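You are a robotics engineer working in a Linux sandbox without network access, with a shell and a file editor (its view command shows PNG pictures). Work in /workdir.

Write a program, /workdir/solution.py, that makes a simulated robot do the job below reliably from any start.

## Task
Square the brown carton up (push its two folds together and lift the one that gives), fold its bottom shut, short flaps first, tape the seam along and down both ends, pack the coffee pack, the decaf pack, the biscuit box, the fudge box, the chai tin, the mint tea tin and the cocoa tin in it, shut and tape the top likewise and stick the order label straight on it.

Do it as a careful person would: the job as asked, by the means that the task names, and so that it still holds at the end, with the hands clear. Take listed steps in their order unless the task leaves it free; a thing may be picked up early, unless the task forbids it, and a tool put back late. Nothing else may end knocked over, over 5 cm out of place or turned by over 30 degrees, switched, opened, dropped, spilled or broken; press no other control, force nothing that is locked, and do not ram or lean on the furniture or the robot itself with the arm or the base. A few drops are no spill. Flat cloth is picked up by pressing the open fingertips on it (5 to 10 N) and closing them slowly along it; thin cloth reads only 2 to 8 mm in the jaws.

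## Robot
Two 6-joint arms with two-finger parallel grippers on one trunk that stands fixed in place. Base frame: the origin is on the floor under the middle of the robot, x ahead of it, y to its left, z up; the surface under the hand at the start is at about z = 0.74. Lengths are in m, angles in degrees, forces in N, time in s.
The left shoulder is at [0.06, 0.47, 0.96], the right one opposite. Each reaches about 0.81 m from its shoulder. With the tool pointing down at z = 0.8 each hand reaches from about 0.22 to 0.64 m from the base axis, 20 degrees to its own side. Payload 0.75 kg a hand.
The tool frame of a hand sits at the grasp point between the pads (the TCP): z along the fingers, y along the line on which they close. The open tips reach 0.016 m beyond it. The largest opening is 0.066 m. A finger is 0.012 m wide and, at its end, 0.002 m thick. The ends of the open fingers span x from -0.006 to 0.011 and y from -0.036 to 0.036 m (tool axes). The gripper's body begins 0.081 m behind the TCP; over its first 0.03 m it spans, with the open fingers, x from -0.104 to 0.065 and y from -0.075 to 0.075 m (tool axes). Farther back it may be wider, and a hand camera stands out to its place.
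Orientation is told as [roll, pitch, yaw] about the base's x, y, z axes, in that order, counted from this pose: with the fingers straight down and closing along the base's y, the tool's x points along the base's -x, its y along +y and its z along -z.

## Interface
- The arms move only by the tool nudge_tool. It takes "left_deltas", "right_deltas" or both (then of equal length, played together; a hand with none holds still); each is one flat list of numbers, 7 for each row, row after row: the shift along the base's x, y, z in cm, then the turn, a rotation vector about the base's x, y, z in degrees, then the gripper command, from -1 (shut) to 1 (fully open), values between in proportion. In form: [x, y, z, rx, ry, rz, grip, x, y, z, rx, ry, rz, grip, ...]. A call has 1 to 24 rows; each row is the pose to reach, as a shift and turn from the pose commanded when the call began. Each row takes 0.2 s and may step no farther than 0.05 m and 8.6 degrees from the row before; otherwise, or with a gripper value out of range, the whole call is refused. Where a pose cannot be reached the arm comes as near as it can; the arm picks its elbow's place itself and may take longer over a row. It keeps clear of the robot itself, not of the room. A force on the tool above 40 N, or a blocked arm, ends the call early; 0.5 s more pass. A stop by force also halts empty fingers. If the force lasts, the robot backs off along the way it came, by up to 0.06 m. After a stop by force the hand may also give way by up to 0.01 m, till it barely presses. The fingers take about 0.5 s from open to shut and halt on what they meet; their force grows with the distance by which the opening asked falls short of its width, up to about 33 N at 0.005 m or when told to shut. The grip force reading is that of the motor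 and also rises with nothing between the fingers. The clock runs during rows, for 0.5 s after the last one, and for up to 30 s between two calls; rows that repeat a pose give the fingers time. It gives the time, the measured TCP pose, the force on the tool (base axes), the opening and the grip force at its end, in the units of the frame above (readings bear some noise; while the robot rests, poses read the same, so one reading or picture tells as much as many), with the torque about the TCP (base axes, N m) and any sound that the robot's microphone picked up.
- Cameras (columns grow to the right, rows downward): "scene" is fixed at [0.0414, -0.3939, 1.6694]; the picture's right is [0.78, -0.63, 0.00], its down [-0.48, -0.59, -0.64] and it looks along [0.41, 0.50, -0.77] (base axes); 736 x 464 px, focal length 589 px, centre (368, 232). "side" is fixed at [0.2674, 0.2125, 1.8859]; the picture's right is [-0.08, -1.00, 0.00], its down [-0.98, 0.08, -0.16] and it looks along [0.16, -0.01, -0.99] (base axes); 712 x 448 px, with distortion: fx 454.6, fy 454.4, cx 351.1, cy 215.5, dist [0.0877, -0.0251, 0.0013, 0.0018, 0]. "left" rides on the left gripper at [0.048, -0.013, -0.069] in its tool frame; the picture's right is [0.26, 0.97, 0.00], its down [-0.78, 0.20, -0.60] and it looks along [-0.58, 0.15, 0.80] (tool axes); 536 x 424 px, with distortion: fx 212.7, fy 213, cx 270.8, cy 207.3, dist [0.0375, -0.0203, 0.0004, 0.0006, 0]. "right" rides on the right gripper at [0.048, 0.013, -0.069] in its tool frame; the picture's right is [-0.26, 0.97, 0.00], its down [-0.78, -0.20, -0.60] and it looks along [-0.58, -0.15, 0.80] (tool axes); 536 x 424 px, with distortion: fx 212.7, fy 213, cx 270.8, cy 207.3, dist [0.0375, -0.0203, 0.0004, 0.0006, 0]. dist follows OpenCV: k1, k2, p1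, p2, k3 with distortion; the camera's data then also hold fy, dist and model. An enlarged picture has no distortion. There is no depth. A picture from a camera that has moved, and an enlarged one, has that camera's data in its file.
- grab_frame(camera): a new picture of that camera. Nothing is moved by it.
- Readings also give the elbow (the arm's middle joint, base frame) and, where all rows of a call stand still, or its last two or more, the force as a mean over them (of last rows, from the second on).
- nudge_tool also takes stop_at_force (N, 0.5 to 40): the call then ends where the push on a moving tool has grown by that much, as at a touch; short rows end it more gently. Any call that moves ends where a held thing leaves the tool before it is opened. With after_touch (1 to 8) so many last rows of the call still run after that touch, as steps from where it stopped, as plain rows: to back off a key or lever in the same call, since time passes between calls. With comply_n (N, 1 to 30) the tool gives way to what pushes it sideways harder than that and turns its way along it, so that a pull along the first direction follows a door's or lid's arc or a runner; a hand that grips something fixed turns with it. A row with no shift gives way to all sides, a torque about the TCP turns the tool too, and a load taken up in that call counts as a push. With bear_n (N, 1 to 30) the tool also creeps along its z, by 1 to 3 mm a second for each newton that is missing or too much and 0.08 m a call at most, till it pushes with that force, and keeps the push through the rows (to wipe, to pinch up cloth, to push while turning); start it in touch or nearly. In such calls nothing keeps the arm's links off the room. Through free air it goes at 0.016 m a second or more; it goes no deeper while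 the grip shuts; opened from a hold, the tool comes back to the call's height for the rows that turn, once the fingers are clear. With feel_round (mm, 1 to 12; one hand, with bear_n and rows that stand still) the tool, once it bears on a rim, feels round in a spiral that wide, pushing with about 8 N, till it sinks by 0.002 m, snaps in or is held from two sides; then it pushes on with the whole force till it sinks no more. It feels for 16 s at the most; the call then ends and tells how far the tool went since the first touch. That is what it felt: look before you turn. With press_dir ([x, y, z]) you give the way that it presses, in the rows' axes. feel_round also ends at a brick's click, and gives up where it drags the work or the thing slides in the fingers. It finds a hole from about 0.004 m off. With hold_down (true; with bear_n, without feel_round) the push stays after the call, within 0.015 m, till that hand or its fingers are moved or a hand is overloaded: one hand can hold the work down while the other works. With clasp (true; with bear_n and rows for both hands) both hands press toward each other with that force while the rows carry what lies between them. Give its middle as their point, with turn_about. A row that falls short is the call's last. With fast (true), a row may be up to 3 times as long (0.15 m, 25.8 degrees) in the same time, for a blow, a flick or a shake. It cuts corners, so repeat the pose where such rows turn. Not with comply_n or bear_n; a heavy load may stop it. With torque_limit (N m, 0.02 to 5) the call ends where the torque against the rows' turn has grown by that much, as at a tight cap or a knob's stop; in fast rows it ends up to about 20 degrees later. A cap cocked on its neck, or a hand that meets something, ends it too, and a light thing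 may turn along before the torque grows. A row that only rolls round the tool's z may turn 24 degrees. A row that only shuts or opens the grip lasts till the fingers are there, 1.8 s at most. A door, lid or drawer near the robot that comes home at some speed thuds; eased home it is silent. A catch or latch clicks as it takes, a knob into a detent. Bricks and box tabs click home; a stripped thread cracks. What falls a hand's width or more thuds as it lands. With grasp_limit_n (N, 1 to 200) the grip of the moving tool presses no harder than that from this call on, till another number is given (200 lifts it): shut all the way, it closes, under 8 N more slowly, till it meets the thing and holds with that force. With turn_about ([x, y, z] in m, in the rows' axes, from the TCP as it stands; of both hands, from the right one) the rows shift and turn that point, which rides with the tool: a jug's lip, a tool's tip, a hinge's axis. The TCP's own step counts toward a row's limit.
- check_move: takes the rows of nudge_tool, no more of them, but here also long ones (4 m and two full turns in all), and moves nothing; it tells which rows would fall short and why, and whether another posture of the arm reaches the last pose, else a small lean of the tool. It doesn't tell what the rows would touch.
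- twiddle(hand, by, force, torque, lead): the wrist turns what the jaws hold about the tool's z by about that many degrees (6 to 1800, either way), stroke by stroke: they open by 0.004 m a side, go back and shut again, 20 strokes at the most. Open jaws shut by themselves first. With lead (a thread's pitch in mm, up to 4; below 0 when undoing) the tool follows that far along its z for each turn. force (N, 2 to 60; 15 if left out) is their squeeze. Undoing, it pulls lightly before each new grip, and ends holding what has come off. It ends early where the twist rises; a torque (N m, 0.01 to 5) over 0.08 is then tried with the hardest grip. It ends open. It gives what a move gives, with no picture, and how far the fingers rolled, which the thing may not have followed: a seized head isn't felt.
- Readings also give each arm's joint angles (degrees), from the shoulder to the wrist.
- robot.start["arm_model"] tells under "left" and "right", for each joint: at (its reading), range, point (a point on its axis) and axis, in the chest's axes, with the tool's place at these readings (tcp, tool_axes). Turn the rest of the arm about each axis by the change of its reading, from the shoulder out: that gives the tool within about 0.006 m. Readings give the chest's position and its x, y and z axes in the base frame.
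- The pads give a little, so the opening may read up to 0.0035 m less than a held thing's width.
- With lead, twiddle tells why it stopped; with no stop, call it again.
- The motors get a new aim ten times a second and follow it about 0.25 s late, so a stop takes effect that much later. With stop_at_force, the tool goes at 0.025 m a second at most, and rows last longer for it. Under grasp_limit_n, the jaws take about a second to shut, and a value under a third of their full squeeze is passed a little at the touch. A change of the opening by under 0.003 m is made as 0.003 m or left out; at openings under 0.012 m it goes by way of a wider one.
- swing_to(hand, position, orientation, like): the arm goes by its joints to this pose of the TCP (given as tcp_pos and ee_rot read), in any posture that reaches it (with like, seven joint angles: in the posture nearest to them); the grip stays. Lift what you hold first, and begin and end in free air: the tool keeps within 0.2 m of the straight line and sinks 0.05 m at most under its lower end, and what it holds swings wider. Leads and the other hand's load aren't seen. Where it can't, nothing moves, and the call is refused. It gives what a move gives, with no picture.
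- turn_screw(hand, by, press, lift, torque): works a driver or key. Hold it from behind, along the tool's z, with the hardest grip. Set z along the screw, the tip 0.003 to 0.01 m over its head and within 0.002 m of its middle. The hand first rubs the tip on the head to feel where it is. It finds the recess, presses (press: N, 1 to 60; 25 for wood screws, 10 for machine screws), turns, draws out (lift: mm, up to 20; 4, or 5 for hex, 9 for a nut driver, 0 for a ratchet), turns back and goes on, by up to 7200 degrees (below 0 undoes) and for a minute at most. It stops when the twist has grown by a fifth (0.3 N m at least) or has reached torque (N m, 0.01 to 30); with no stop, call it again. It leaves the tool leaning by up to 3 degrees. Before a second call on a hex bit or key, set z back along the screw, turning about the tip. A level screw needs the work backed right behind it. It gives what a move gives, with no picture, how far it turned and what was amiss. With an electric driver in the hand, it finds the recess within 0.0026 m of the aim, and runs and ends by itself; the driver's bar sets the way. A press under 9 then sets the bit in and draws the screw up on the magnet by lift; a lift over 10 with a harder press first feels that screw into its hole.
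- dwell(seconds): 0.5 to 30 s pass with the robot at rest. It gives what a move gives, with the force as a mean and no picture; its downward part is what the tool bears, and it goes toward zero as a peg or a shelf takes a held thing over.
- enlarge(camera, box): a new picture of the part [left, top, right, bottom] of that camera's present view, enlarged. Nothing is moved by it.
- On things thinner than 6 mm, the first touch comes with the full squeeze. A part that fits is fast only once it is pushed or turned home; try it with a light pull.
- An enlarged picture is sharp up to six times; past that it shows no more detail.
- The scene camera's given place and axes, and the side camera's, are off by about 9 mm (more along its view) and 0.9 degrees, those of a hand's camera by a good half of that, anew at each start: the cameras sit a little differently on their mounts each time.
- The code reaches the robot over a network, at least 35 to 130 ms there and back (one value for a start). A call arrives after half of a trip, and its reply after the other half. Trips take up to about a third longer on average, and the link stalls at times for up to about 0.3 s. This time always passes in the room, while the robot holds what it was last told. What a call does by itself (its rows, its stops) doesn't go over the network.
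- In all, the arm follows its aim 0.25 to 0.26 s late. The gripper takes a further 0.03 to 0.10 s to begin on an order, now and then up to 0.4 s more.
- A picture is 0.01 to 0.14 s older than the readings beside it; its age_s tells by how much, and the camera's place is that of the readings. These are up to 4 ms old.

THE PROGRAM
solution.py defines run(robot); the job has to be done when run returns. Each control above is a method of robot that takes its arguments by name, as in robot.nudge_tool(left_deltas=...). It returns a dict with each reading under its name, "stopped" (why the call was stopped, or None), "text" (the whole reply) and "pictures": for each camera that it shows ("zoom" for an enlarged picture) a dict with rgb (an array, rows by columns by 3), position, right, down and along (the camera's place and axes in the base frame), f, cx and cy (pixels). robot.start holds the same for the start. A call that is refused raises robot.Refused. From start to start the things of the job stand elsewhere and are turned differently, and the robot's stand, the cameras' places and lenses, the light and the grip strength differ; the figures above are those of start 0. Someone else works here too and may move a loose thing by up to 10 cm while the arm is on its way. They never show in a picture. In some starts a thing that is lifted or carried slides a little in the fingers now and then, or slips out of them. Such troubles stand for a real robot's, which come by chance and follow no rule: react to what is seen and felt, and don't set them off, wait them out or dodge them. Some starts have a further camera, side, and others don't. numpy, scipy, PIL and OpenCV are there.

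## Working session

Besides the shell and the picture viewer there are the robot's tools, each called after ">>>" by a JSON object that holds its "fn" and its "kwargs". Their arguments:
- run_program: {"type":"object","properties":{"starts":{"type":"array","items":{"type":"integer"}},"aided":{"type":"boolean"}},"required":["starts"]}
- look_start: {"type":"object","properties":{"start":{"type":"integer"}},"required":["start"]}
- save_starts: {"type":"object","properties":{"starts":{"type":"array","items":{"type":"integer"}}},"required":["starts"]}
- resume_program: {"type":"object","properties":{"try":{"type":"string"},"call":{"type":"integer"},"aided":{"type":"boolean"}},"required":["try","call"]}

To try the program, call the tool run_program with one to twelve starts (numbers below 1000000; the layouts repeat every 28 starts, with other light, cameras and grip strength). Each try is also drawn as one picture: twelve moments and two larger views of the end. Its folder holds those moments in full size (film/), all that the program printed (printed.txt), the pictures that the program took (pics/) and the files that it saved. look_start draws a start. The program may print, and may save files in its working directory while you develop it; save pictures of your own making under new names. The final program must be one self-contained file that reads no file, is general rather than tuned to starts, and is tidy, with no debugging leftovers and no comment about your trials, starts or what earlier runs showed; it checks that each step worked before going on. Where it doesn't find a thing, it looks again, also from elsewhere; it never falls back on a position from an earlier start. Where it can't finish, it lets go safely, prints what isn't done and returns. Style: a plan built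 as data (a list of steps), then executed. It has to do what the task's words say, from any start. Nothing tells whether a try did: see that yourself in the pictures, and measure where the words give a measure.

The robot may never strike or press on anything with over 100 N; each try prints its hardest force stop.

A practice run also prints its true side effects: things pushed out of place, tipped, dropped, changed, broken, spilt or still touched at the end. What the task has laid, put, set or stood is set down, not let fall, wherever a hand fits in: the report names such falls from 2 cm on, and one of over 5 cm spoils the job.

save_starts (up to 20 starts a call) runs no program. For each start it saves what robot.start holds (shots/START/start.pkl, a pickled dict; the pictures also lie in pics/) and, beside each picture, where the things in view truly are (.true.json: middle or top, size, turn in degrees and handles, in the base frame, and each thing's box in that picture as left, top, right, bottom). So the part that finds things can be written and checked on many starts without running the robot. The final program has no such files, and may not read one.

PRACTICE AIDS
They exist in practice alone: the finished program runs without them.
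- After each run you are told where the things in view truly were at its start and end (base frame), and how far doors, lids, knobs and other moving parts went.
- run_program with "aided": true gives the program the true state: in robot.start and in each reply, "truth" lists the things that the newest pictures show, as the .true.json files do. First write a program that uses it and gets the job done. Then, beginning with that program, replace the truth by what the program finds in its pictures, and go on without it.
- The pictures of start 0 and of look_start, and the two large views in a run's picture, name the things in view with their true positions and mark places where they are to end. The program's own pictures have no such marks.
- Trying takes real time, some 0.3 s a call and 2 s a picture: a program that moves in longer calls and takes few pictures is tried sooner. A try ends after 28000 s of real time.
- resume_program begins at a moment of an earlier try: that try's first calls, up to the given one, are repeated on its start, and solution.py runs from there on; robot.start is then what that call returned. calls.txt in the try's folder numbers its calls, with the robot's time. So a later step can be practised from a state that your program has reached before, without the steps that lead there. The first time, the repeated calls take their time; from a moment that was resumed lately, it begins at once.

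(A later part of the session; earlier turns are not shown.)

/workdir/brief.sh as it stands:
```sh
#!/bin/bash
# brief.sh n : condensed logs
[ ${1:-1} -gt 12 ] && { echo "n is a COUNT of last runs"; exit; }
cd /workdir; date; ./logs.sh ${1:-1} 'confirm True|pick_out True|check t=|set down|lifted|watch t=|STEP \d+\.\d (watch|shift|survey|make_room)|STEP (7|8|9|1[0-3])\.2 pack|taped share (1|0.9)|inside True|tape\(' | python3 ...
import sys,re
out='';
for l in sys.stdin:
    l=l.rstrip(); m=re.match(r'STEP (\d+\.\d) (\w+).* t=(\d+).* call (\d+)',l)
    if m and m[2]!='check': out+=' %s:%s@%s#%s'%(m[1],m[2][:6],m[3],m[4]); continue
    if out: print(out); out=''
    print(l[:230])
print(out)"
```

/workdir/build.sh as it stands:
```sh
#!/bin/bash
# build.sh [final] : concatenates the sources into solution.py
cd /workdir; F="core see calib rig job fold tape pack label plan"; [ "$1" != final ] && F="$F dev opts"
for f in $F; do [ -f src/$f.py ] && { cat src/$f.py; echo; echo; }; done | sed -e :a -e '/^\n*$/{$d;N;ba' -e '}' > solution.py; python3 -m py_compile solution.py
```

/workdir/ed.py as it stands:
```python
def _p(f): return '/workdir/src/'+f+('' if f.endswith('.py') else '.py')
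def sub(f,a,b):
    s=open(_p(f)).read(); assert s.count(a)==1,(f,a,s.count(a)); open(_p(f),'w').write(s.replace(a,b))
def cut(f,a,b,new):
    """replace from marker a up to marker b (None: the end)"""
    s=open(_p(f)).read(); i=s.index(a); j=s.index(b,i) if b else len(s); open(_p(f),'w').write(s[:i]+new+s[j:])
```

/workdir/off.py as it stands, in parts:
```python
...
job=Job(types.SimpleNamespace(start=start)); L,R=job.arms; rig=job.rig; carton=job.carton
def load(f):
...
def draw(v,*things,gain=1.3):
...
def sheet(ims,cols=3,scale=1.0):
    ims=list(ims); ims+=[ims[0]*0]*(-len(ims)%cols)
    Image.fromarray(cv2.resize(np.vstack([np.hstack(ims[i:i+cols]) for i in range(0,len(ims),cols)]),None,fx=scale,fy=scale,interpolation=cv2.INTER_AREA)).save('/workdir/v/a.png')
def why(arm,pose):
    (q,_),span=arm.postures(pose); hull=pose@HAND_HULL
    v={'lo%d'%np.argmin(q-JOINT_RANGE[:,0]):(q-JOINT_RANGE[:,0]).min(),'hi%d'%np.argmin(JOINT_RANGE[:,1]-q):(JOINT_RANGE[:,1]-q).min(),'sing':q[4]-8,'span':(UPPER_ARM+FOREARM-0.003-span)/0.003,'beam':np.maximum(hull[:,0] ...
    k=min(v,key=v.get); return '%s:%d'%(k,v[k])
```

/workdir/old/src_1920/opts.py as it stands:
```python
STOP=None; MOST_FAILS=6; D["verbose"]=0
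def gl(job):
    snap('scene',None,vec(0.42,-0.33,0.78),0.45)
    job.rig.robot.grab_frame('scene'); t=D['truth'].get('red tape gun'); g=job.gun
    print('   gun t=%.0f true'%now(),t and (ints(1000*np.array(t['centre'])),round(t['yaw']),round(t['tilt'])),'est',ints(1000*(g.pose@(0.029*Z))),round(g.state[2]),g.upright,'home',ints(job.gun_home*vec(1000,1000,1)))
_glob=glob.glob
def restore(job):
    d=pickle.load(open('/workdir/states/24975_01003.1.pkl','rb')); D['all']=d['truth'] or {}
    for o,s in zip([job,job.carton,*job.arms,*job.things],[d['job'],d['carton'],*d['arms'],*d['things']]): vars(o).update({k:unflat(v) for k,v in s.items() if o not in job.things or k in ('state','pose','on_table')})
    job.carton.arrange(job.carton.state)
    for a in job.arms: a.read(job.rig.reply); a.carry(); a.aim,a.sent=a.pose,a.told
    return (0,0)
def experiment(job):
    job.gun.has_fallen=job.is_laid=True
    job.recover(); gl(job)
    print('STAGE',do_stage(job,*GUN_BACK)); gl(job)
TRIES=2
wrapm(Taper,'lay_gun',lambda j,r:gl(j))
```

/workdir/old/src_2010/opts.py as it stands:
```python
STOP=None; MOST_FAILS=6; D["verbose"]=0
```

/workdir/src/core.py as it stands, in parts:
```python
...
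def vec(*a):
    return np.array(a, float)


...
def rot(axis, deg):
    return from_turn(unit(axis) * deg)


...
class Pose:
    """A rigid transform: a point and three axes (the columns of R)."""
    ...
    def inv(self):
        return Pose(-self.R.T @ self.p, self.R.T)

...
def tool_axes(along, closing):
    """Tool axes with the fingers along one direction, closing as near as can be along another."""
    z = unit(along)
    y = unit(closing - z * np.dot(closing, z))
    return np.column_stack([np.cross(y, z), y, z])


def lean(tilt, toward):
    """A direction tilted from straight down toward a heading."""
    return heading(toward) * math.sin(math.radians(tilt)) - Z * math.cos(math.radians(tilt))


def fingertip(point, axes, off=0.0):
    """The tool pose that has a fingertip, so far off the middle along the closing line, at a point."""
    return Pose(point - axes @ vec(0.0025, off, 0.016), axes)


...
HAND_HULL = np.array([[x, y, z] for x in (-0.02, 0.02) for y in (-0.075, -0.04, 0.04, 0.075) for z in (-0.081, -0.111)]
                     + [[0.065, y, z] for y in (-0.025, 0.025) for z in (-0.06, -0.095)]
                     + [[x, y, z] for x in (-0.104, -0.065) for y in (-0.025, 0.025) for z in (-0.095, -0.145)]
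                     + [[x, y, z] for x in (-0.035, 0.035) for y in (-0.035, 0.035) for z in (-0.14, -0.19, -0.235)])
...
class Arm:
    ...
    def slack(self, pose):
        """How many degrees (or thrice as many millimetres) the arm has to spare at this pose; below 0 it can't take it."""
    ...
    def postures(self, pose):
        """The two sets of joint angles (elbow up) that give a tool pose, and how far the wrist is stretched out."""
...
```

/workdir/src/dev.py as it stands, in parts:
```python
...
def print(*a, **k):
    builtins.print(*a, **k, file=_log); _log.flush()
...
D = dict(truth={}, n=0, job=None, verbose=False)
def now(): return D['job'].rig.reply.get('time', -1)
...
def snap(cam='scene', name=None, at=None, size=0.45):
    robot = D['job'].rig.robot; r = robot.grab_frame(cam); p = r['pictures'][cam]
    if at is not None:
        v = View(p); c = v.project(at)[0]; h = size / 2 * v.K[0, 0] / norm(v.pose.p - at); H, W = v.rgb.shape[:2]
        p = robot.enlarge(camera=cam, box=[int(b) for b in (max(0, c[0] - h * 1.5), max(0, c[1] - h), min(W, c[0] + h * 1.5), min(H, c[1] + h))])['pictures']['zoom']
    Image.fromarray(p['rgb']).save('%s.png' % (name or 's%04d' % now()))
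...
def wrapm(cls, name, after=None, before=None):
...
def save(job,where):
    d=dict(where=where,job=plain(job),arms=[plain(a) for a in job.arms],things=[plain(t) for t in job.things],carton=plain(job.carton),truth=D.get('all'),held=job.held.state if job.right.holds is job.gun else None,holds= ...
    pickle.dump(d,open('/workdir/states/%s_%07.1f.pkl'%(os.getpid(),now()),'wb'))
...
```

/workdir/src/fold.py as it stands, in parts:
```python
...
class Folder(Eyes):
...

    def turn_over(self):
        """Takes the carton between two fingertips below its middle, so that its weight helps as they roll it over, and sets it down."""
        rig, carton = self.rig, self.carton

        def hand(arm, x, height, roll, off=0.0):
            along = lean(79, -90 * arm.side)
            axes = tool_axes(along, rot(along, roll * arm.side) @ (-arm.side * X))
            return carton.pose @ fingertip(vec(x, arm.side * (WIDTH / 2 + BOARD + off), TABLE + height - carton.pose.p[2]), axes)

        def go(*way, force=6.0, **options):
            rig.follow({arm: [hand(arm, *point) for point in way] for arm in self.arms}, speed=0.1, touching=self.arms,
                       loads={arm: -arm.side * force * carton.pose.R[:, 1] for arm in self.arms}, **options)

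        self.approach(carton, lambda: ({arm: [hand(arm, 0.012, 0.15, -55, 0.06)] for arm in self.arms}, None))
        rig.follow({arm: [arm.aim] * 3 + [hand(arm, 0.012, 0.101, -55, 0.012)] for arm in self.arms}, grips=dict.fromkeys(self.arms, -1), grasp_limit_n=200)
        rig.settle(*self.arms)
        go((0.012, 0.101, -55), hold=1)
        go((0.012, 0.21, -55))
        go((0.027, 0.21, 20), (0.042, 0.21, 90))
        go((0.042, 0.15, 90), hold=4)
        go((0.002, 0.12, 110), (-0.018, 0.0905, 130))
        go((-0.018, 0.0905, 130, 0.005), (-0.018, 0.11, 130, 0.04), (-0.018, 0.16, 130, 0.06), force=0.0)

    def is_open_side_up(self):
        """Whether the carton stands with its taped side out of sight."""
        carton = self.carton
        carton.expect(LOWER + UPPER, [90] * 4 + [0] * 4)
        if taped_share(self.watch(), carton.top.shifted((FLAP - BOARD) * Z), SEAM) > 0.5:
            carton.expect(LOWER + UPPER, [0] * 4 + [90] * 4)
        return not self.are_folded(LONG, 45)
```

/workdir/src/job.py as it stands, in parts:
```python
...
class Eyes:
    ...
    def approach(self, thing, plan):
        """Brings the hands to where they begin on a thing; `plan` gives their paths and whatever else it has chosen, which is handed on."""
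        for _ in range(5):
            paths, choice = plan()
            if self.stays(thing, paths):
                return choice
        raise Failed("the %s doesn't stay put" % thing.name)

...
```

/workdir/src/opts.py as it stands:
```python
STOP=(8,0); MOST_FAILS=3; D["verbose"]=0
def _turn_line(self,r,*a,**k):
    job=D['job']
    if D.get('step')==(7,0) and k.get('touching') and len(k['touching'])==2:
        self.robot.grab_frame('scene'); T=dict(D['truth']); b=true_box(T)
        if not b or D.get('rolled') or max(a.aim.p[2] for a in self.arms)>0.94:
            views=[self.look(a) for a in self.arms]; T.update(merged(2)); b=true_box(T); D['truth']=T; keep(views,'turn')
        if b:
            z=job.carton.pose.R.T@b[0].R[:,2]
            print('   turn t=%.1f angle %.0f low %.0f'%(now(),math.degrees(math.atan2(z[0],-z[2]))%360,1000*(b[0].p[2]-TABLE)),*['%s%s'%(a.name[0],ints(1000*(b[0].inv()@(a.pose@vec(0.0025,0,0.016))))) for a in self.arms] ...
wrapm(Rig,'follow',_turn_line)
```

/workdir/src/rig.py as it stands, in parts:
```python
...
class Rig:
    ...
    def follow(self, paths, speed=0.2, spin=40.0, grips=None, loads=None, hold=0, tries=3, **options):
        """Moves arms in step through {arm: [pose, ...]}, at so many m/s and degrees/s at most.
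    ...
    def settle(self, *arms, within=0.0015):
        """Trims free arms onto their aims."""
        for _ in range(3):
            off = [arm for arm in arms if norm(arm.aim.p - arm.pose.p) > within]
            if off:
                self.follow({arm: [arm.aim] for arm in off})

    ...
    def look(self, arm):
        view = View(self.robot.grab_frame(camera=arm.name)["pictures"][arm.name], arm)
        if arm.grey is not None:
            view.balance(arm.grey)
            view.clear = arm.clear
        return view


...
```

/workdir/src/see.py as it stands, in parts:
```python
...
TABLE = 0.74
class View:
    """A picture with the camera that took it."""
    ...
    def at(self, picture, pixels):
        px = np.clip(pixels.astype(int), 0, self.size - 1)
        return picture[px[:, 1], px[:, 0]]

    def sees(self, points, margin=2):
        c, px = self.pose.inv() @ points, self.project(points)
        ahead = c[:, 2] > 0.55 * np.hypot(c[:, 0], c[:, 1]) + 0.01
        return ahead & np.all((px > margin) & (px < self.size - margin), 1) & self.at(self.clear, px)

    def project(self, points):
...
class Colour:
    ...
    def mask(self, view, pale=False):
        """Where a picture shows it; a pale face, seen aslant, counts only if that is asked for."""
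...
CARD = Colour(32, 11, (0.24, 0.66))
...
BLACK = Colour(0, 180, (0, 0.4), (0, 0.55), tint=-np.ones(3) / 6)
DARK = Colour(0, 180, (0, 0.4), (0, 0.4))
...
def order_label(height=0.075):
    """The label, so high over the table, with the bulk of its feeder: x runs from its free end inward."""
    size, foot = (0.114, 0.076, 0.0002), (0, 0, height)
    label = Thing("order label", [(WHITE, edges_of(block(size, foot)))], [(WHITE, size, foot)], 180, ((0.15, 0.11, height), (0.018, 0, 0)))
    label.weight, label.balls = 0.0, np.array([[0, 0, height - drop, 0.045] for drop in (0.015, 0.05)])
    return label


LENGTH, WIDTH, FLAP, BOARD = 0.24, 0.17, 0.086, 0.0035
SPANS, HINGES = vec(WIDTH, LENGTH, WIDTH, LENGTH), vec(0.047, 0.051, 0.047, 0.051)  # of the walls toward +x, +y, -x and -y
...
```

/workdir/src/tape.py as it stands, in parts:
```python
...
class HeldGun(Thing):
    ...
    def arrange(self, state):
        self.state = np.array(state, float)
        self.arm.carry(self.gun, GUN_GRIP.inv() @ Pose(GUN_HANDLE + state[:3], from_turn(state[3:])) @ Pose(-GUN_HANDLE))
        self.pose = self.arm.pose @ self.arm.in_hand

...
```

```bash
cd /workdir; cat > /tmp/e.py <<'E'
from ed import *
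cut('fold','    def turn_over(self):','    def is_open_side_up','''    def tilt_between(self, views):
        """By how much the carton between the fingertips has rolled past upright, by the outline of its long walls."""
        grid, shown = np.array([[x, 0, z] for x, z in product(np.linspace(-0.16, 0.16, 65), repeat=2)]), 0
        for view in views:
            card, points = CARD.mask(view), Pose(view.arm.pose @ vec(0.0025, 0, 0.016), self.carton.pose.R) @ grid
            view.clear = card | ~DARK.mask(view)
            shown = shown + view.sees(points) * np.where(view.at(card, view.project(points)), 1, -1)
        wall = lambda tilt: np.all(np.abs(grid @ rot(Y, -tilt) - vec(0.01, 0, 0.008)) < (LENGTH / 2 + BOARD, 1, HINGES[1] + FLAP / 2), 1)
        return max(range(-80, 100, 3), key=lambda tilt: shown[wall(tilt)].sum())

    def turn_over(self):
        """Takes the carton between two fingertips below its middle, so that its weight helps as they roll it over, and sets it down.

        It slips round them by chance, so they look how it hangs and roll it upright; lower down, the table keeps it so.
        """
        rig, carton = self.rig, self.carton

        def hand(arm, x, height, roll, off=0.0):
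            along = lean(79, -90 * arm.side)
            axes = tool_axes(along, rot(along, roll * arm.side) @ (-arm.side * X))
            return carton.pose @ fingertip(vec(x, arm.side * (WIDTH / 2 + BOARD + off), TABLE + height - carton.pose.p[2]), axes)

        def go(*way, force=6.0, **options):
            rig.follow({arm: [hand(arm, *point) for point in way] for arm in self.arms}, speed=0.1, touching=self.arms,
                       loads={arm: -arm.side * force * carton.pose.R[:, 1] for arm in self.arms}, **options)

        self.approach(carton, lambda: ({arm: [hand(arm, 0.012, 0.15, -55, 0.06)] for arm in self.arms}, None))
        rig.follow({arm: [arm.aim] * 3 + [hand(arm, 0.012, 0.101, -55, 0.012)] for arm in self.arms}, grips=dict.fromkeys(self.arms, -1), grasp_limit_n=200)
        rig.settle(*self.arms)
        go((0.012, 0.101, -55), hold=1)
        go((0.012, 0.21, -55))
        roll = 90
        go((0.027, 0.21, 20), (0.042, 0.21, roll), hold=2)
        for _ in range(4):
            tilt = self.tilt_between([rig.look(arm) for arm in self.arms])
            if abs(tilt + 8) < 15:
                break
            roll = np.clip(roll - tilt - 8, -10, 140)
            go((0.042, 0.21, roll), hold=2)
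        go((0.03, 0.15, roll), (0.012, 0.12, roll), (0.002, 0.115, 130), (-0.018, 0.0905, 130))
        go((-0.018, 0.0905, 130, 0.005), (-0.018, 0.11, 130, 0.04), (-0.018, 0.16, 130, 0.06), force=0.0)

''')
E
./py /tmp/e.py; cat > t30.py <<'E'
from off import *
for s in (21,47,48,49,50,51,60,77):
    f=sorted(glob.glob(f'runs/198_start{s}/v*_turn.pkl'))[1]
    V,d=load(f)
    for v in V: v.arm.pose=v.hand
    t=time.time(); print(s,180+job.tilt_between(V),[180+job.tilt_between([v]) for v in V],round(time.time()-t,2))
def hand(arm, x, height, roll, off=0.0):
    along = lean(79, -90 * arm.side)
    axes = tool_axes(along, rot(along, roll * arm.side) @ (-arm.side * X))
    return carton.pose @ fingertip(vec(x, arm.side * (WIDTH / 2 + BOARD + off), TABLE + height - carton.pose.p[2]), axes)
for x,h in ((0.042,0.21),(0.012,0.12),(0.002,0.115),(-0.018,0.0905)):
    print(x,h)
    for r in (-55,-30,-10,10,30,50,70,90,110,130,140,150):
        print('  ',r,[why(a,hand(a,x,h,r)) for a in (L,R)],[int(1000*((hand(a,x,h,r)@HAND_HULL)[:,2].min()-TABLE)) for a in (L,R)],[int(1000*((hand(a,x,h,r)@HAND_HULL)[:,0].min())) for a in (L,R)])
E
./py t30.py
```

```text
21 208 [211, 208] 0.04
47 148 [148, 145] 0.04
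48 154 [154, 151] 0.03
49 169 [169, 166] 0.03
50 268 [190, 268] 0.04
51 277 [235, 277] 0.03
60 148 [148, 277] 0.03
77 187 [187, 187] 0.03
0.042 0.21
   -55 ['hi1:24', 'beam:30'] [151, 151] [396, 257]
   -30 ['hi1:24', 'beam:35'] [128, 128] [413, 280]
   -10 ['hi1:24', 'beam:39'] [123, 123] [413, 289]
   10 ['hi1:24', 'beam:41'] [123, 123] [413, 293]
   30 ['hi1:23', 'beam:40'] [128, 128] [417, 286]
   50 ['hi1:23', 'beam:43'] [145, 145] [418, 284]
   70 ['hi1:23', 'beam:42'] [151, 151] [416, 288]
   90 ['hi1:23', 'beam:41'] [154, 154] [419, 297]
   110 ['hi1:23', 'beam:44'] [153, 153] [416, 290]
   130 ['hi1:24', 'beam:45'] [161, 161] [420, 285]
   140 ['hi1:24', 'beam:45'] [161, 161] [419, 284]
   150 ['hi1:24', 'beam:42'] [159, 159] [415, 285]
0.012 0.12
   -55 ['hi1:18', 'beam:18'] [61, 61] [367, 228]
   -30 ['hi1:18', 'beam:26'] [38, 38] [384, 252]
   -10 ['hi1:18', 'beam:28'] [33, 33] [384, 260]
   10 ['hi1:18', 'beam:30'] [33, 33] [384, 264]
   30 ['hi1:18', 'beam:27'] [38, 38] [389, 257]
   50 ['hi1:18', 'beam:27'] [55, 55] [389, 255]
   70 ['hi1:18', 'beam:28'] [61, 61] [387, 259]
   90 ['hi1:18', 'beam:31'] [64, 64] [390, 268]
   110 ['hi1:18', 'beam:29'] [63, 63] [387, 262]
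   130 ['hi1:18', 'beam:27'] [71, 71] [392, 256]
   140 ['hi1:18', 'beam:27'] [71, 71] [390, 255]
   150 ['hi1:18', 'beam:27'] [69, 69] [386, 256]
0.002 0.115
   -55 ['hi1:19', 'beam:15'] [56, 56] [358, 219]
   -30 ['hi1:19', 'beam:22'] [33, 33] [375, 242]
   -10 ['hi1:19', 'beam:25'] [28, 28] [375, 251]
   10 ['hi1:19', 'beam:27'] [28, 28] [375, 255]
   30 ['hi1:19', 'beam:24'] [33, 33] [379, 248]
   50 ['hi1:19', 'beam:24'] [50, 50] [380, 246]
   70 ['hi1:19', 'beam:25'] [56, 56] [378, 250]
   90 ['hi1:19', 'beam:28'] [59, 59] [381, 258]
   110 ['hi1:19', 'beam:26'] [58, 58] [378, 252]
   130 ['hi1:19', 'beam:24'] [66, 66] [382, 247]
   140 ['hi1:19', 'beam:24'] [66, 66] [381, 246]
   150 ['hi1:19', 'beam:24'] [64, 64] [377, 246]
-0.018 0.0905
   -55 ['hi1:18', 'beam:8'] [31, 31] [339, 200]
   -30 ['hi1:18', 'beam:16'] [8, 8] [355, 223]
   -10 ['hi1:18', 'beam:19'] [4, 4] [356, 231]
   10 ['hi1:18', 'beam:20'] [4, 4] [356, 236]
   30 ['hi1:18', 'beam:18'] [8, 8] [360, 229]
   50 ['hi1:18', 'beam:17'] [25, 25] [361, 227]
   70 ['hi1:18', 'beam:19'] [32, 32] [359, 231]
   90 ['hi1:18', 'beam:21'] [35, 35] [362, 239]
   110 ['hi1:18', 'beam:19'] [33, 33] [359, 233]
   130 ['hi1:18', 'beam:18'] [41, 41] [363, 228]
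   140 ['hi1:18', 'beam:17'] [42, 42] [362, 227]
   150 ['hi1:18', 'beam:17'] [39, 39] [358, 227]
```

```bash
cd /workdir; cat > t30.py <<'E'
from off import *
ims=[]
for s in (50,51,60):
    f=sorted(glob.glob(f'runs/198_start{s}/v*_turn.pkl'))[1]
    V,d=load(f)
    for v in V:
        m=np.dstack([CARD.mask(v),DARK.mask(v),v.hsv[...,1]>0.66]).astype(np.uint8)*255
        ims+=[np.clip(v.rgb*1.5,0,255).astype(np.uint8),m]
        print(s,np.median(v.hsv[:120,200:330].reshape(-1,3),0))
sheet(ims,4,0.6)
E
./py t30.py
```

```text
50 [32.2581  0.4741  0.4405]
50 [32.476   0.4399  0.6519]
51 [33.5176  0.4631  0.5031]
51 [32.7934  0.4318  0.6076]
60 [31.6259  0.4484  0.763 ]
60 [32.7344  0.4444  0.6467]
```

View /workdir/v/a.png

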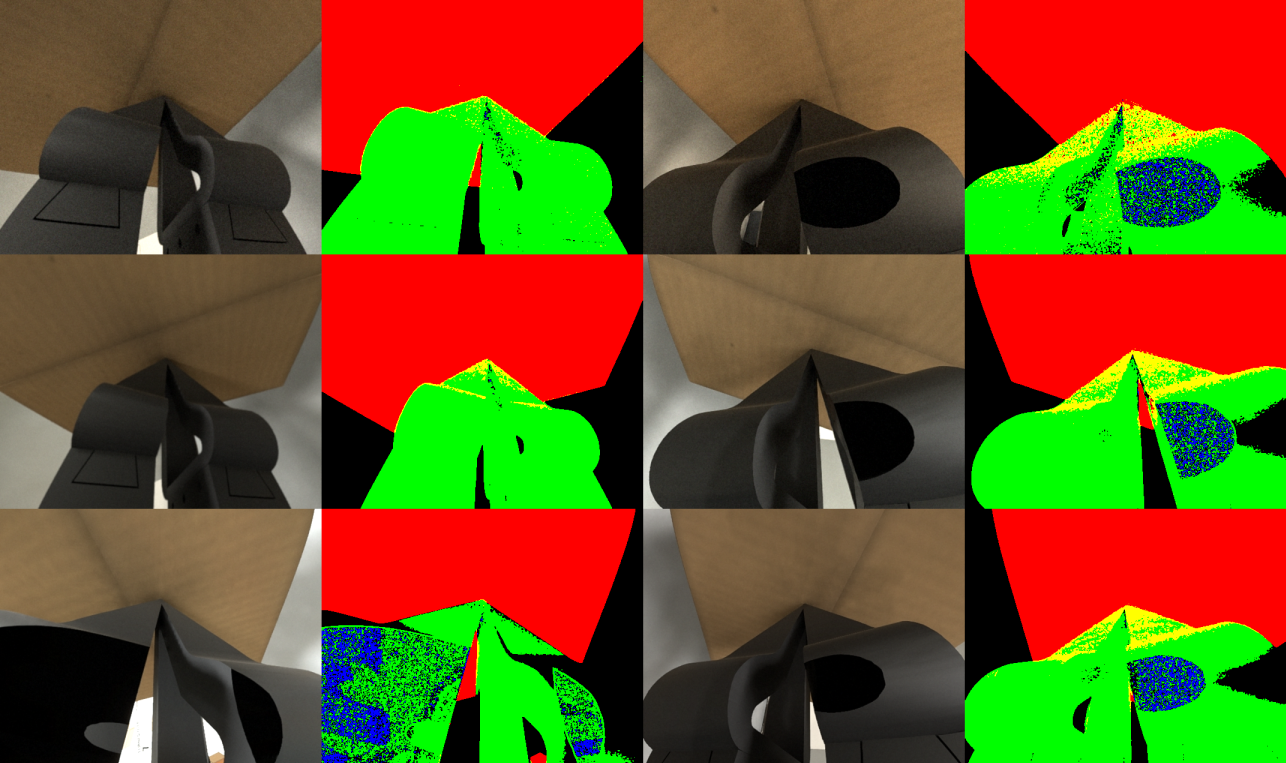

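```bash
cd /workdir; cat > /tmp/e.py <<'E'
from ed import *
cut('fold','    def tilt_between(self','    def turn_over','''    def tilt_between(self, views):
        """By how much the carton between the shut fingertips has rolled past upright, by the outline of its long walls."""
        points, shown = [], []
        for view in views:
            wall = Pose(view.arm.pose @ vec(0.0025, 0, 0.016), self.carton.pose.R)
            pixels, tip, eye = np.array(list(product(*[range(3, n, 6) for n in view.size]))), view.project(wall.p)[0], wall.inv() @ view.pose
            sights = view.sights(pixels) @ eye.R.T
            fingers = view.at(BLACK.mask(view), pixels) | (pixels[:, 1] > tip[1] + 0.35 * np.abs(pixels[:, 0] - tip[0]))
            shown.append(np.where(view.at(CARD.mask(view), pixels), 1, fingers - 1) * (sights[:, 1] * eye.p[1] < 0))
            points.append(eye.p - sights * eye.p[1] / sights[:, 1:2])
        points, shown, half = np.vstack(points), np.concatenate(shown), vec(LENGTH / 2 + BOARD, 1, HINGES[1] + FLAP / 2)
        fit = lambda tilt, slid: shown[np.all(np.abs(points @ rot(Y, -tilt) - vec(0.01, 0, slid)) < half, 1)].sum()
        return max((fit(tilt, slid), tilt) for tilt, slid in product(range(-70, 90, 4), (0.005, 0.012, 0.019)))[1]

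''')
E
./py /tmp/e.py; cat > t30.py <<'E'
from off import *
for s,tr in zip((21,47,48,49,50,51,60,77),(214,147,153,169,185,238,147,187)):
    f=sorted(glob.glob(f'runs/198_start{s}/v*_turn.pkl'))[1]
    V,d=load(f)
    for v in V: v.arm.pose=v.hand
    t=time.time(); print(s,tr,180+job.tilt_between(V),[180+job.tilt_between([v]) for v in V],round(time.time()-t,2))
E
./py t30.py
```

```text
21 214 206 [214, 206] 0.1
47 147 146 [150, 142] 0.1
48 153 150 [146, 150] 0.1
49 169 166 [166, 174] 0.09
50 185 190 [202, 190] 0.1
51 238 254 [234, 254] 0.09
60 147 150 [150, 142] 0.09
77 187 190 [186, 190] 0.09
```

```bash
cd /workdir; cat > /tmp/e.py <<'E'
from ed import *
sub('fold','''        go((0.03, 0.15, roll), (0.012, 0.12, roll), (0.002, 0.115, 130), (-0.018, 0.0905, 130))
        go((-0.018, 0.0905, 130, 0.005), (-0.018, 0.11, 130, 0.04), (-0.018, 0.16, 130, 0.06), force=0.0)
''','''        go((-0.02, 0.17, roll), (-0.02, 0.132, roll), (-0.018, 0.115, 130), (-0.014, 0.0905, 130))
        go((-0.014, 0.0905, 130, 0.005), (-0.014, 0.11, 130, 0.04), (-0.014, 0.16, 130, 0.06), force=0.0)
''')
E
./py /tmp/e.py; cat >> src/opts.py <<'E'
wrapm(Folder,'tilt_between',lambda j,r,v:print('   turn t=%.1f seen %d'%(now(),180+r)))
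E
./build.sh; ./brief.sh 8 | grep -o "^[0-9]*_start.*\|runs/.*\|7.0:[^ ]*" | tr '\n' ' '
```

```text
runs/198_start21 7.0:turn_o@325#186 runs/198_start47 7.0:turn_o@329#187 runs/198_start48 7.0:turn_o@336#206 runs/198_start49 7.0:turn_o@350#196 runs/198_start50 7.0:turn_o@312#191 runs/198_start51 7.0:turn_o@326#189 runs/198_start60 7.0:turn_o@390#234 runs/198_start77 7.0:turn_o@330#189 
```

>>> {"fn": "resume_program", "kwargs": {"try": "198_start51", "call": 189, "aided": true}}

```text
start 51: the program ran to its end; ended at 368 s after 40 calls; force stops 0; side effects: none; picture: runs/199_start51/film.png
truly, at the start (base frame, m): brown carton middle [0.5, 0.065, 0.742], turned -90.0 degrees; coffee pack middle [0.39, 0.28, 0.757], turned -87.0 degrees; brown carton inside top [0.455, 0.065, 0.828], turned -90.0 degrees; decaf pack middle [0.475, 0.28, 0.757], turned -92.0 degrees; biscuit box middle [0.695, 0.18, 0.755], turned -56.0 degrees; fudge box middle [0.695, 0.365, 0.754], turned 138.0 degrees; chai tin middle [0.43, 0.478, 0.758], turned -109.0 degrees; mint tea tin middle [0.395, 0.376, 0.758], turned -73.0 degrees; cocoa tin middle [0.569, 0.47, 0.758], turned -113.0 degrees; order label middle [0.745, -0.32, 0.815], turned -90.0 degrees; brown carton left bottom flap middle [0.41, 0.1, 0.749], turned to 0.0 degrees (shut 90.0, open 0.0); brown carton left wall middle [0.5, 0.1, 0.749], turned to 2.0 degrees (shut 90.0, open 0.0); brown carton back bottom flap middle [0.406, -0.105, 0.752], turned to 0.0 degrees (shut 90.0, open 0.0); brown carton front bottom flap middle [0.406, 0.065, 0.742], turned to 0.0 degrees (shut 90.0, open 0.0); brown carton left top flap middle [0.59, 0.1, 0.749], turned to 0.0 degrees (shut 90.0,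 open 0.0); brown carton right bottom flap middle [0.41, -0.14, 0.745], turned to -0.0 degrees (shut 90.0, open 0.0)
truly, at the end (base frame, m): brown carton middle [0.414, 0.026, 0.792], turned -16.0 degrees; coffee pack middle [0.39, 0.28, 0.757], turned -87.0 degrees; brown carton inside top [0.389, -0.058, 0.748], turned -16.0 degrees; decaf pack middle [0.474, 0.28, 0.757], turned -93.0 degrees; biscuit box middle [0.695, 0.18, 0.755], turned -56.0 degrees; fudge box middle [0.695, 0.365, 0.754], turned 138.0 degrees; chai tin middle [0.43, 0.478, 0.758], turned -109.0 degrees; mint tea tin middle [0.395, 0.376, 0.758], turned -73.0 degrees; cocoa tin middle [0.569, 0.47, 0.758], turned -113.0 degrees; order label middle [0.745, -0.32, 0.815], turned -90.0 degrees; brown carton back top flap middle [0.37, -0.142, 0.886], turned to 0.0 degrees (shut 90.0, open 0.0); brown carton front top flap middle [0.414, 0.025, 0.886], turned to 0.8 degrees (shut 90.0, open 0.0); brown carton left top flap middle [0.275, -0.024, 0.882], turned to 0.3 degrees (shut 90.0, open 0.0); brown carton right top flap middle [0.509, -0.093, 0.882], turned to 0.4 degrees (shut 90.0, open 0.0); brown carton back wall middle [0.37, -0.142, 0.792], turned to 91.8 degrees (shut 90.0, open 0.0); brown carton left wall middle [0.275, -0.024, 0.792], turned to 88.2 degrees (shut 90.0, open 0.0)
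truly, parts that move: brown carton left bottom flap turns from 90 (shut) to 0 (open) degrees: 0 at the start, 0 to 154.3 on the way, 91.5 at the end; brown carton left wall turns from 90 (shut) to 0 (open) degrees: 2 at the start, 2 to 135 on the way, 88.2 at the end; brown carton back bottom flap turns from 90 (shut) to 0 (open) degrees: 0 at the start, -1.4 to 90.4 on the way, 90.3 at the end; brown carton front bottom flap turns from 90 (shut) to 0 (open) degrees: 0 at the start, 0 to 90.4 on the way, 90.3 at the end; brown carton left top flap turns from 90 (shut) to 0 (open) degrees: 0 at the start, 0 to 0.3 on the way, 0.3 at the end; brown carton right bottom flap turns from 90 (shut) to 0 (open) degrees: -0 at the start, -0 to 153.3 on the way, 92.6 at the end; brown carton back wall turns from 90 (shut) to 0 (open) degrees: 178 at the start, 45 to 178 on the way, 91.8 at the end; brown carton back top flap turns from 90 (shut) to 0 (open) degrees: 0 at the start, -0.1 to 0 on the way, 0 at the end
```

```bash
cd /workdir; cat runs/199_start51/log.txt | cut -c1-150; awk 'NR>=640 && NR<=705' runs/195_start20/calls.txt | awk '{printf "%s:%s:%s ",$1,$2,substr($4,1,1)}'; ls runs/195_start20/film
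```

```text
resume (np.float64(0.0), (7, 0))
STEP 7.0 turn_over  t=326.7
   turn t=340.6 angle 0 low 137 l(13,-92,35) r(15,86,37)
   turn t=342.5 angle 138 low 176 l(15,-92,24) r(13,86,29)
   turn t=347.6 angle 211 low 189 l(6,-92,24) r(4,85,27)
   turn t=347.6 seen 202
   turn t=349.9 angle 169 low 177 l(5,-92,26) r(3,86,31)
   turn t=349.9 seen 166
   turn t=354.5 angle 190 low 69 l(3,-91,23) r(1,86,26)
   turn t=356.8 angle 180 low 52 l(6,-154,108) r(11,143,108)
   watch t=367 m0.98 q0.80 n4 est (396,-56,793) y-16 sh89 U(0,2,0,1) | err(4,2,1) 0.1 up(0,0,10) phi88 
   taped share 0.04
STEP 8.0 stop t=367.1
640:933.1:n 641:934.3:n 642:935.8:n 643:937.6:n 644:937.6:g 645:938.6:n 646:939.8:n 647:940.5:n 648:941.5:n 649:942.3:n 650:943.5:n 651:944.6:n 652:945.6:n 653:946.7:n 654:948.3:n 655:950.7:n 656:952.7:n 657:957.5:n 658:962.1:n 659:966.6:n 660:966.7:g 661:968.1:n 662:969.2:n 663:970.6:n 664:971.6:n 665:971.7:g 666:976.6:n 667:976.6:g 668:976.7:g 669:979.3:n 670:979.4:g 671:979.4:g 672:982.9:n 673:982.9:g 674:988.2:n 675:988.2:g 676:989.2:n 677:992.7:n 678:992.7:g 679:992.8:g 680:994.6:n 681:995.5:n 682:996.3:n 683:997.1:n 684:998.5:n 685:999.3:n 686:1000.9:n 687:1003.5:n 688:1004.8:n 689:1006.2:n 690:1007.6:n 691:1009.0:n 692:1010.4:n 693:1011.9:n 694:1013.3:n 695:1014.6:n 696:1016.0:n 697:1019.2:n 698:1019.3:g 699:1019.3:g 700:1022.8:n 701:1022.8:g 702:1022.9:g 703:1023.3:g 704:1027.7:n 705:1027.7:g 00_0s.png
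01_57s.png
02_91s.png
03_144s.png
04_182s.png
05_262s.png
06_334s.png
07_462s.png
08_571s.png
09_781s.png
10_913s.png
11_1056s.png
```

```bash
cd /workdir; sed -i 's/product(range(-70, 90, 4), (0.005/product(range(-50, 120, 4), (0.005/' src/fold.py; awk 'NR>=590 && NR<=640' runs/195_start20/calls.txt | awk '{printf "%s:%s:%s ",$1,$2,substr($4,1,1)}'; echo; ls runs/195_start20/pics/*.png | tail -42 | xargs -n1 basename | tr '\n' ' '
```

```text
590:856.9:n 591:859.9:n 592:863.4:n 593:867.0:n 594:869.0:n 595:873.6:n 596:873.6:g 597:876.6:n 598:876.7:g 599:881.4:n 600:885.7:n 601:886.6:n 602:886.6:g 603:887.8:n 604:887.9:g 605:888.9:n 606:889.8:n 607:891.4:n 608:892.8:n 609:892.8:g 610:898.1:n 611:903.1:n 612:904.3:n 613:904.3:g 614:905.3:n 615:906.2:n 616:907.1:n 617:907.2:g 618:908.2:n 619:908.3:g 620:909.3:n 621:909.3:g 622:910.3:n 623:911.1:n 624:912.0:n 625:913.0:n 626:914.1:n 627:915.9:n 628:915.9:g 629:917.0:n 630:918.2:n 631:919.0:n 632:920.1:n 633:921.4:n 634:922.6:n 635:925.8:n 636:927.6:n 637:928.9:n 638:930.3:n 639:931.8:n 640:933.1:n 
598_left.png 599_right.png 612_left.png 613_right.png 615_left.png 616_right.png 620_right.png 627_left.png 628_right.png 630_left.png 631_right.png 634_left.png 635_right.png 644_right.png 646_right.png 650_right.png 652_right.png 657_right.png 661_right.png 665_right.png 667_right.png 669_right.png 677_right.png 693_right.png 710_right.png 715_right.png 717_left.png 718_right.png 720_left.png 721_right.png 723_right.png 725_right.png 728_right.png 729_right.png 749_left.png 750_right.png 752_left.png 753_right.png 754_right.png 756_left.png 774_left.png 775_right.png 
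```

View /workdir/runs/195_start20/film.png

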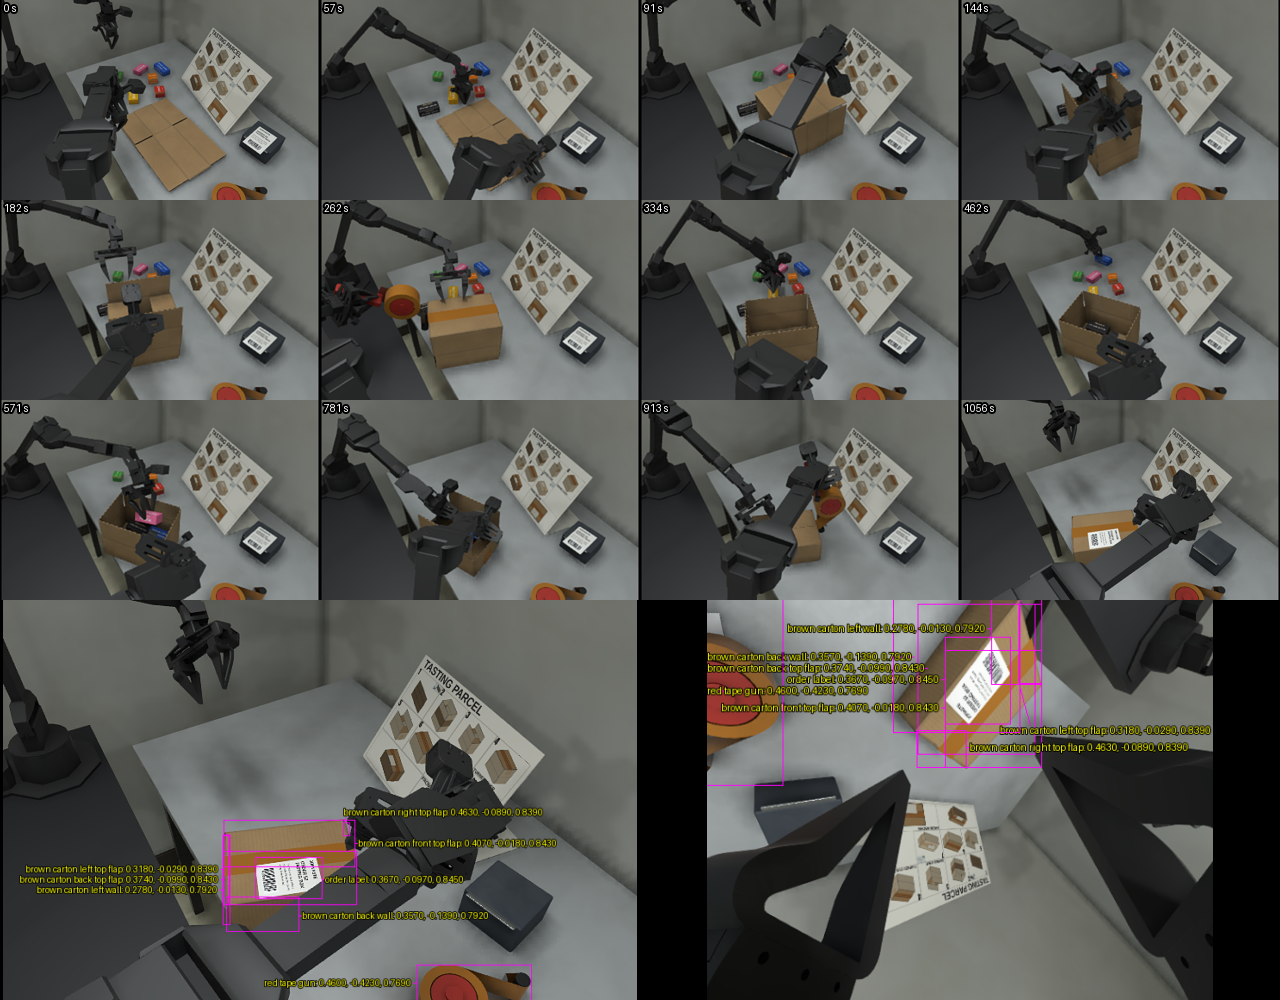

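```bash
cd /workdir; cp src/opts.py /tmp/opts_turn.py; cat > src/opts.py <<'E'
STOP=None; MOST_FAILS=6; D["verbose"]=0
def restore(job): return (0,0)
def experiment(job):
    r=job.rig.robot
    print(r.start['text'])
    R=job.right; print(why_(R))
    snap('scene','a',R.pose.p,0.5); snap('right','b')
def why_(a):
    (q,_),span=a.postures(a.pose); return q,span,a.slack(a.pose)
E
./build.sh; cat runs/195_start20/pics/729_right.json
```

```text
{"position": [0.5646, -0.3668, 0.9195], "right": [-0.5736, 0.1461, -0.806], "down": [-0.3691, 0.8323, 0.4135], "along": [0.7312, 0.5348, -0.4235], "f": 212.7, "cx": 270.8, "cy": 207.3, "fy": 213.0, "dist": [0.0375, -0.0203, 0.0004, 0.0006, 0], "model": "radial", "age_s": 0.035}
```

>>> {"fn": "resume_program", "kwargs": {"try": "195_start20", "call": 687, "aided": true}}

```text
start 20: the program ran to its end; ended at 1004 s after 3 calls; force stops 1, the hardest at 40 N; side effects: tp label feed is still touched; tp label is still touched; picture: runs/200_start20/film.png
truly, at the start (base frame, m): brown carton middle [0.485, 0.017, 0.742], turned -88.0 degrees; coffee pack middle [0.342, 0.201, 0.757], turned -10.0 degrees; brown carton inside top [0.44, 0.015, 0.828], turned -88.0 degrees; decaf pack middle [0.713, 0.338, 0.757], turned 92.0 degrees; biscuit box middle [0.483, 0.23, 0.755], turned 63.0 degrees; fudge box middle [0.613, 0.396, 0.754], turned 22.0 degrees; chai tin middle [0.601, 0.182, 0.758], turned -111.0 degrees; mint tea tin middle [0.48, 0.399, 0.758], turned -132.0 degrees; cocoa tin middle [0.625, 0.289, 0.758], turned 160.0 degrees; order label middle [0.746, -0.307, 0.815], turned -80.0 degrees; brown carton front bottom flap middle [0.391, 0.013, 0.742], turned to 0.0 degrees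 (shut 90.0, open 0.0); brown carton back bottom flap middle [0.398, -0.156, 0.752], turned to 0.0 degrees (shut 90.0, open 0.0); brown carton left bottom flap middle [0.393, 0.049, 0.749], turned to 0.0 degrees (shut 90.0, open 0.0); brown carton right bottom flap middle [0.403, -0.191, 0.745], turned to -0.0 degrees (shut 90.0, open 0.0); brown carton back wall middle [0.491, -0.152, 0.752], turned to 178.0 degrees (shut 90.0, open 0.0); brown carton left wall middle [0.483, 0.052, 0.749], turned to 2.0 degrees (shut 90.0, open 0.0)
truly, at the end (base frame, m): brown carton middle [0.423, 0.021, 0.792], turned -22.0 degrees; coffee pack middle [0.368, 0.016, 0.764], turned -22.0 degrees; decaf pack middle [0.468, -0.026, 0.764], turned 159.0 degrees; biscuit box middle [0.318, -0.092, 0.762], turned -24.0 degrees; fudge box middle [0.41, -0.135, 0.761], turned -22.0 degrees; chai tin middle [0.446, -0.09, 0.765], turned -114.0 degrees; mint tea tin middle [0.397, -0.065, 0.762], turned -114.0 degrees; cocoa tin middle [0.342, -0.037, 0.765], turned 159.0 degrees; order label middle [0.68, -0.322, 0.821], turned -80.0 degrees; label feeder middle [0.705, -0.317, 0.777], turned -80.0 degrees; red tape gun middle [0.46, -0.423, 0.769], turned 11.0 degrees; brown carton right wall middle [0.503, -0.106, 0.792], turned to 89.8 degrees (shut 90.0, open 0.0); brown carton right top flap middle [0.463, -0.089, 0.839], turned to 90.0 degrees (shut 90.0, open 0.0); brown carton left top flap middle [0.318, -0.029, 0.839], turned to 90.0 degrees (shut 90.0, open 0.0); brown carton front top flap middle [0.407, -0.019, 0.843], turned to 90.3 degrees (shut 90.0, open 0.0); brown carton back wall middle [0.357, -0.139, 0.792], turned to 90.2 degrees (shut 90.0, open 0.0)
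truly, parts that move: brown carton front bottom flap turns from 90 (shut) to 0 (open) degrees: 0 at the start, 0 to 90.5 on the way, 90 at the end; brown carton back bottom flap turns from 90 (shut) to 0 (open) degrees: 0 at the start, -0.5 to 90.5 on the way, 90 at the end; brown carton left bottom flap turns from 90 (shut) to 0 (open) degrees: 0 at the start, 0 to 153.2 on the way, 89.7 at the end; brown carton right bottom flap turns from 90 (shut) to 0 (open) degrees: -0 at the start, -0 to 153.2 on the way, 89.7 at the end; brown carton back wall turns from 90 (shut) to 0 (open) degrees: 178 at the start, 45 to 178 on the way, 90.2 at the end; brown carton left wall turns from 90 (shut) to 0 (open) degrees: 2 at the start, 2 to 135 on the way, 89.8 at the end; brown carton left top flap turns from 90 (shut) to 0 (open) degrees: 0 at the start, 0 to 129.4 on the way, 90 at the end; brown carton front top flap turns from 90 (shut) to 0 (open) degrees: 0 at the start, 0 to 90.3 on the way, 90.3 at the end
```

```bash
cd /workdir; cat runs/200_start20/log.txt; ./py - <<'E'
from PIL import Image
a,b=[Image.open(f'runs/200_start20/{n}.png') for n in 'ab']
m=Image.new('RGB',(a.width+b.width,max(a.height,b.height))); m.paste(a,(0,0)); m.paste(b,(a.width,0)); m.save('v/a.png')
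E
```

```text
time: 1003.5
left_tcp_pos: [0.3249, 0.1963, 1.0738]
left_ee_rot: [40.5, 36.1, 159.8]
left_force: [-1.7, 0.5, -1.9]
left_ft_torque: [-0.11, -0.08, 0.13]
left_opening: 0.0659
left_grasp_force: 0.0
left_joint angles: [28.2, -18.0, 0.0, 121.0, 50.5, 48.8, 149.3]
left_elbow: [0.028, 0.4872, 1.264]
right_tcp_pos: [0.6464, -0.3222, 0.8272]
right_ee_rot: [-51.6, 8.3, 91.0]
right_force: [-15.7, -4.2, 6.0]
right_ft_torque: [0.24, -0.03, 0.1]
right_opening: 0.0085
right_grasp_force: 27.8
right_joint angles: [20.8, 39.8, 0.0, 92.6, -93.6, 20.5, 10.2]
right_elbow: [0.282, -0.386, 1.1519]
right joints allow a turn about the tool's z of: [160.0, -180.0]
chest position: [-0.0004, -0.0, 0.9599]
chest axes: [[1.0, -0.0001, 0.0003], [0.0001, 1.0, 0.0001], [-0.0003, -0.0001, 1.0]]
stops so far: 1, the hardest at 40 N
stopped in row 11 (right hand): the force on the tool passed its limit at 40 N (the readings are from after the stop); the commanded pose is now the measured one
(array([ 20.7697,  39.7415,  92.6006, -93.6051,  20.4966,  10.1984]), 0.4597467078417408, np.float64(12.496560664977892))
```

View /workdir/v/a.png

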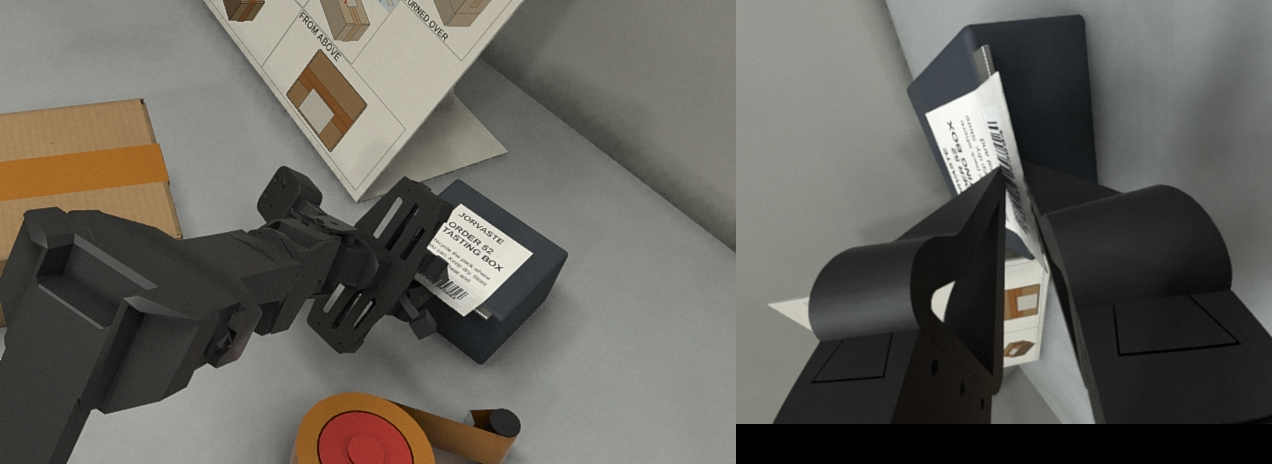

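```bash
cd /workdir; cat > t31.py <<'E'
from off import *
ims=[]
for n in ('721','723','725','728','729','754'):
    f=f'runs/195_start20/pics/{n}_right'
    d=json.load(open(f+'.json')); d['rgb']=np.array(Image.open(f+'.png').convert('RGB')); v=View(d)
    l=order_label(); l.arrange((0.746,-0.307,10)); ims.append(draw(v,l,gain=1)); print(n,d['position'])
sheet(ims,3,0.85)
E
./py t31.py
```

```text
721 [0.3519, -0.3582, 1.1331]
723 [0.552, -0.2275, 0.932]
725 [0.149, -0.0241, 0.958]
728 [0.5646, -0.367, 0.9195]
729 [0.5646, -0.3668, 0.9195]
754 [0.3513, -0.3567, 1.1382]
```

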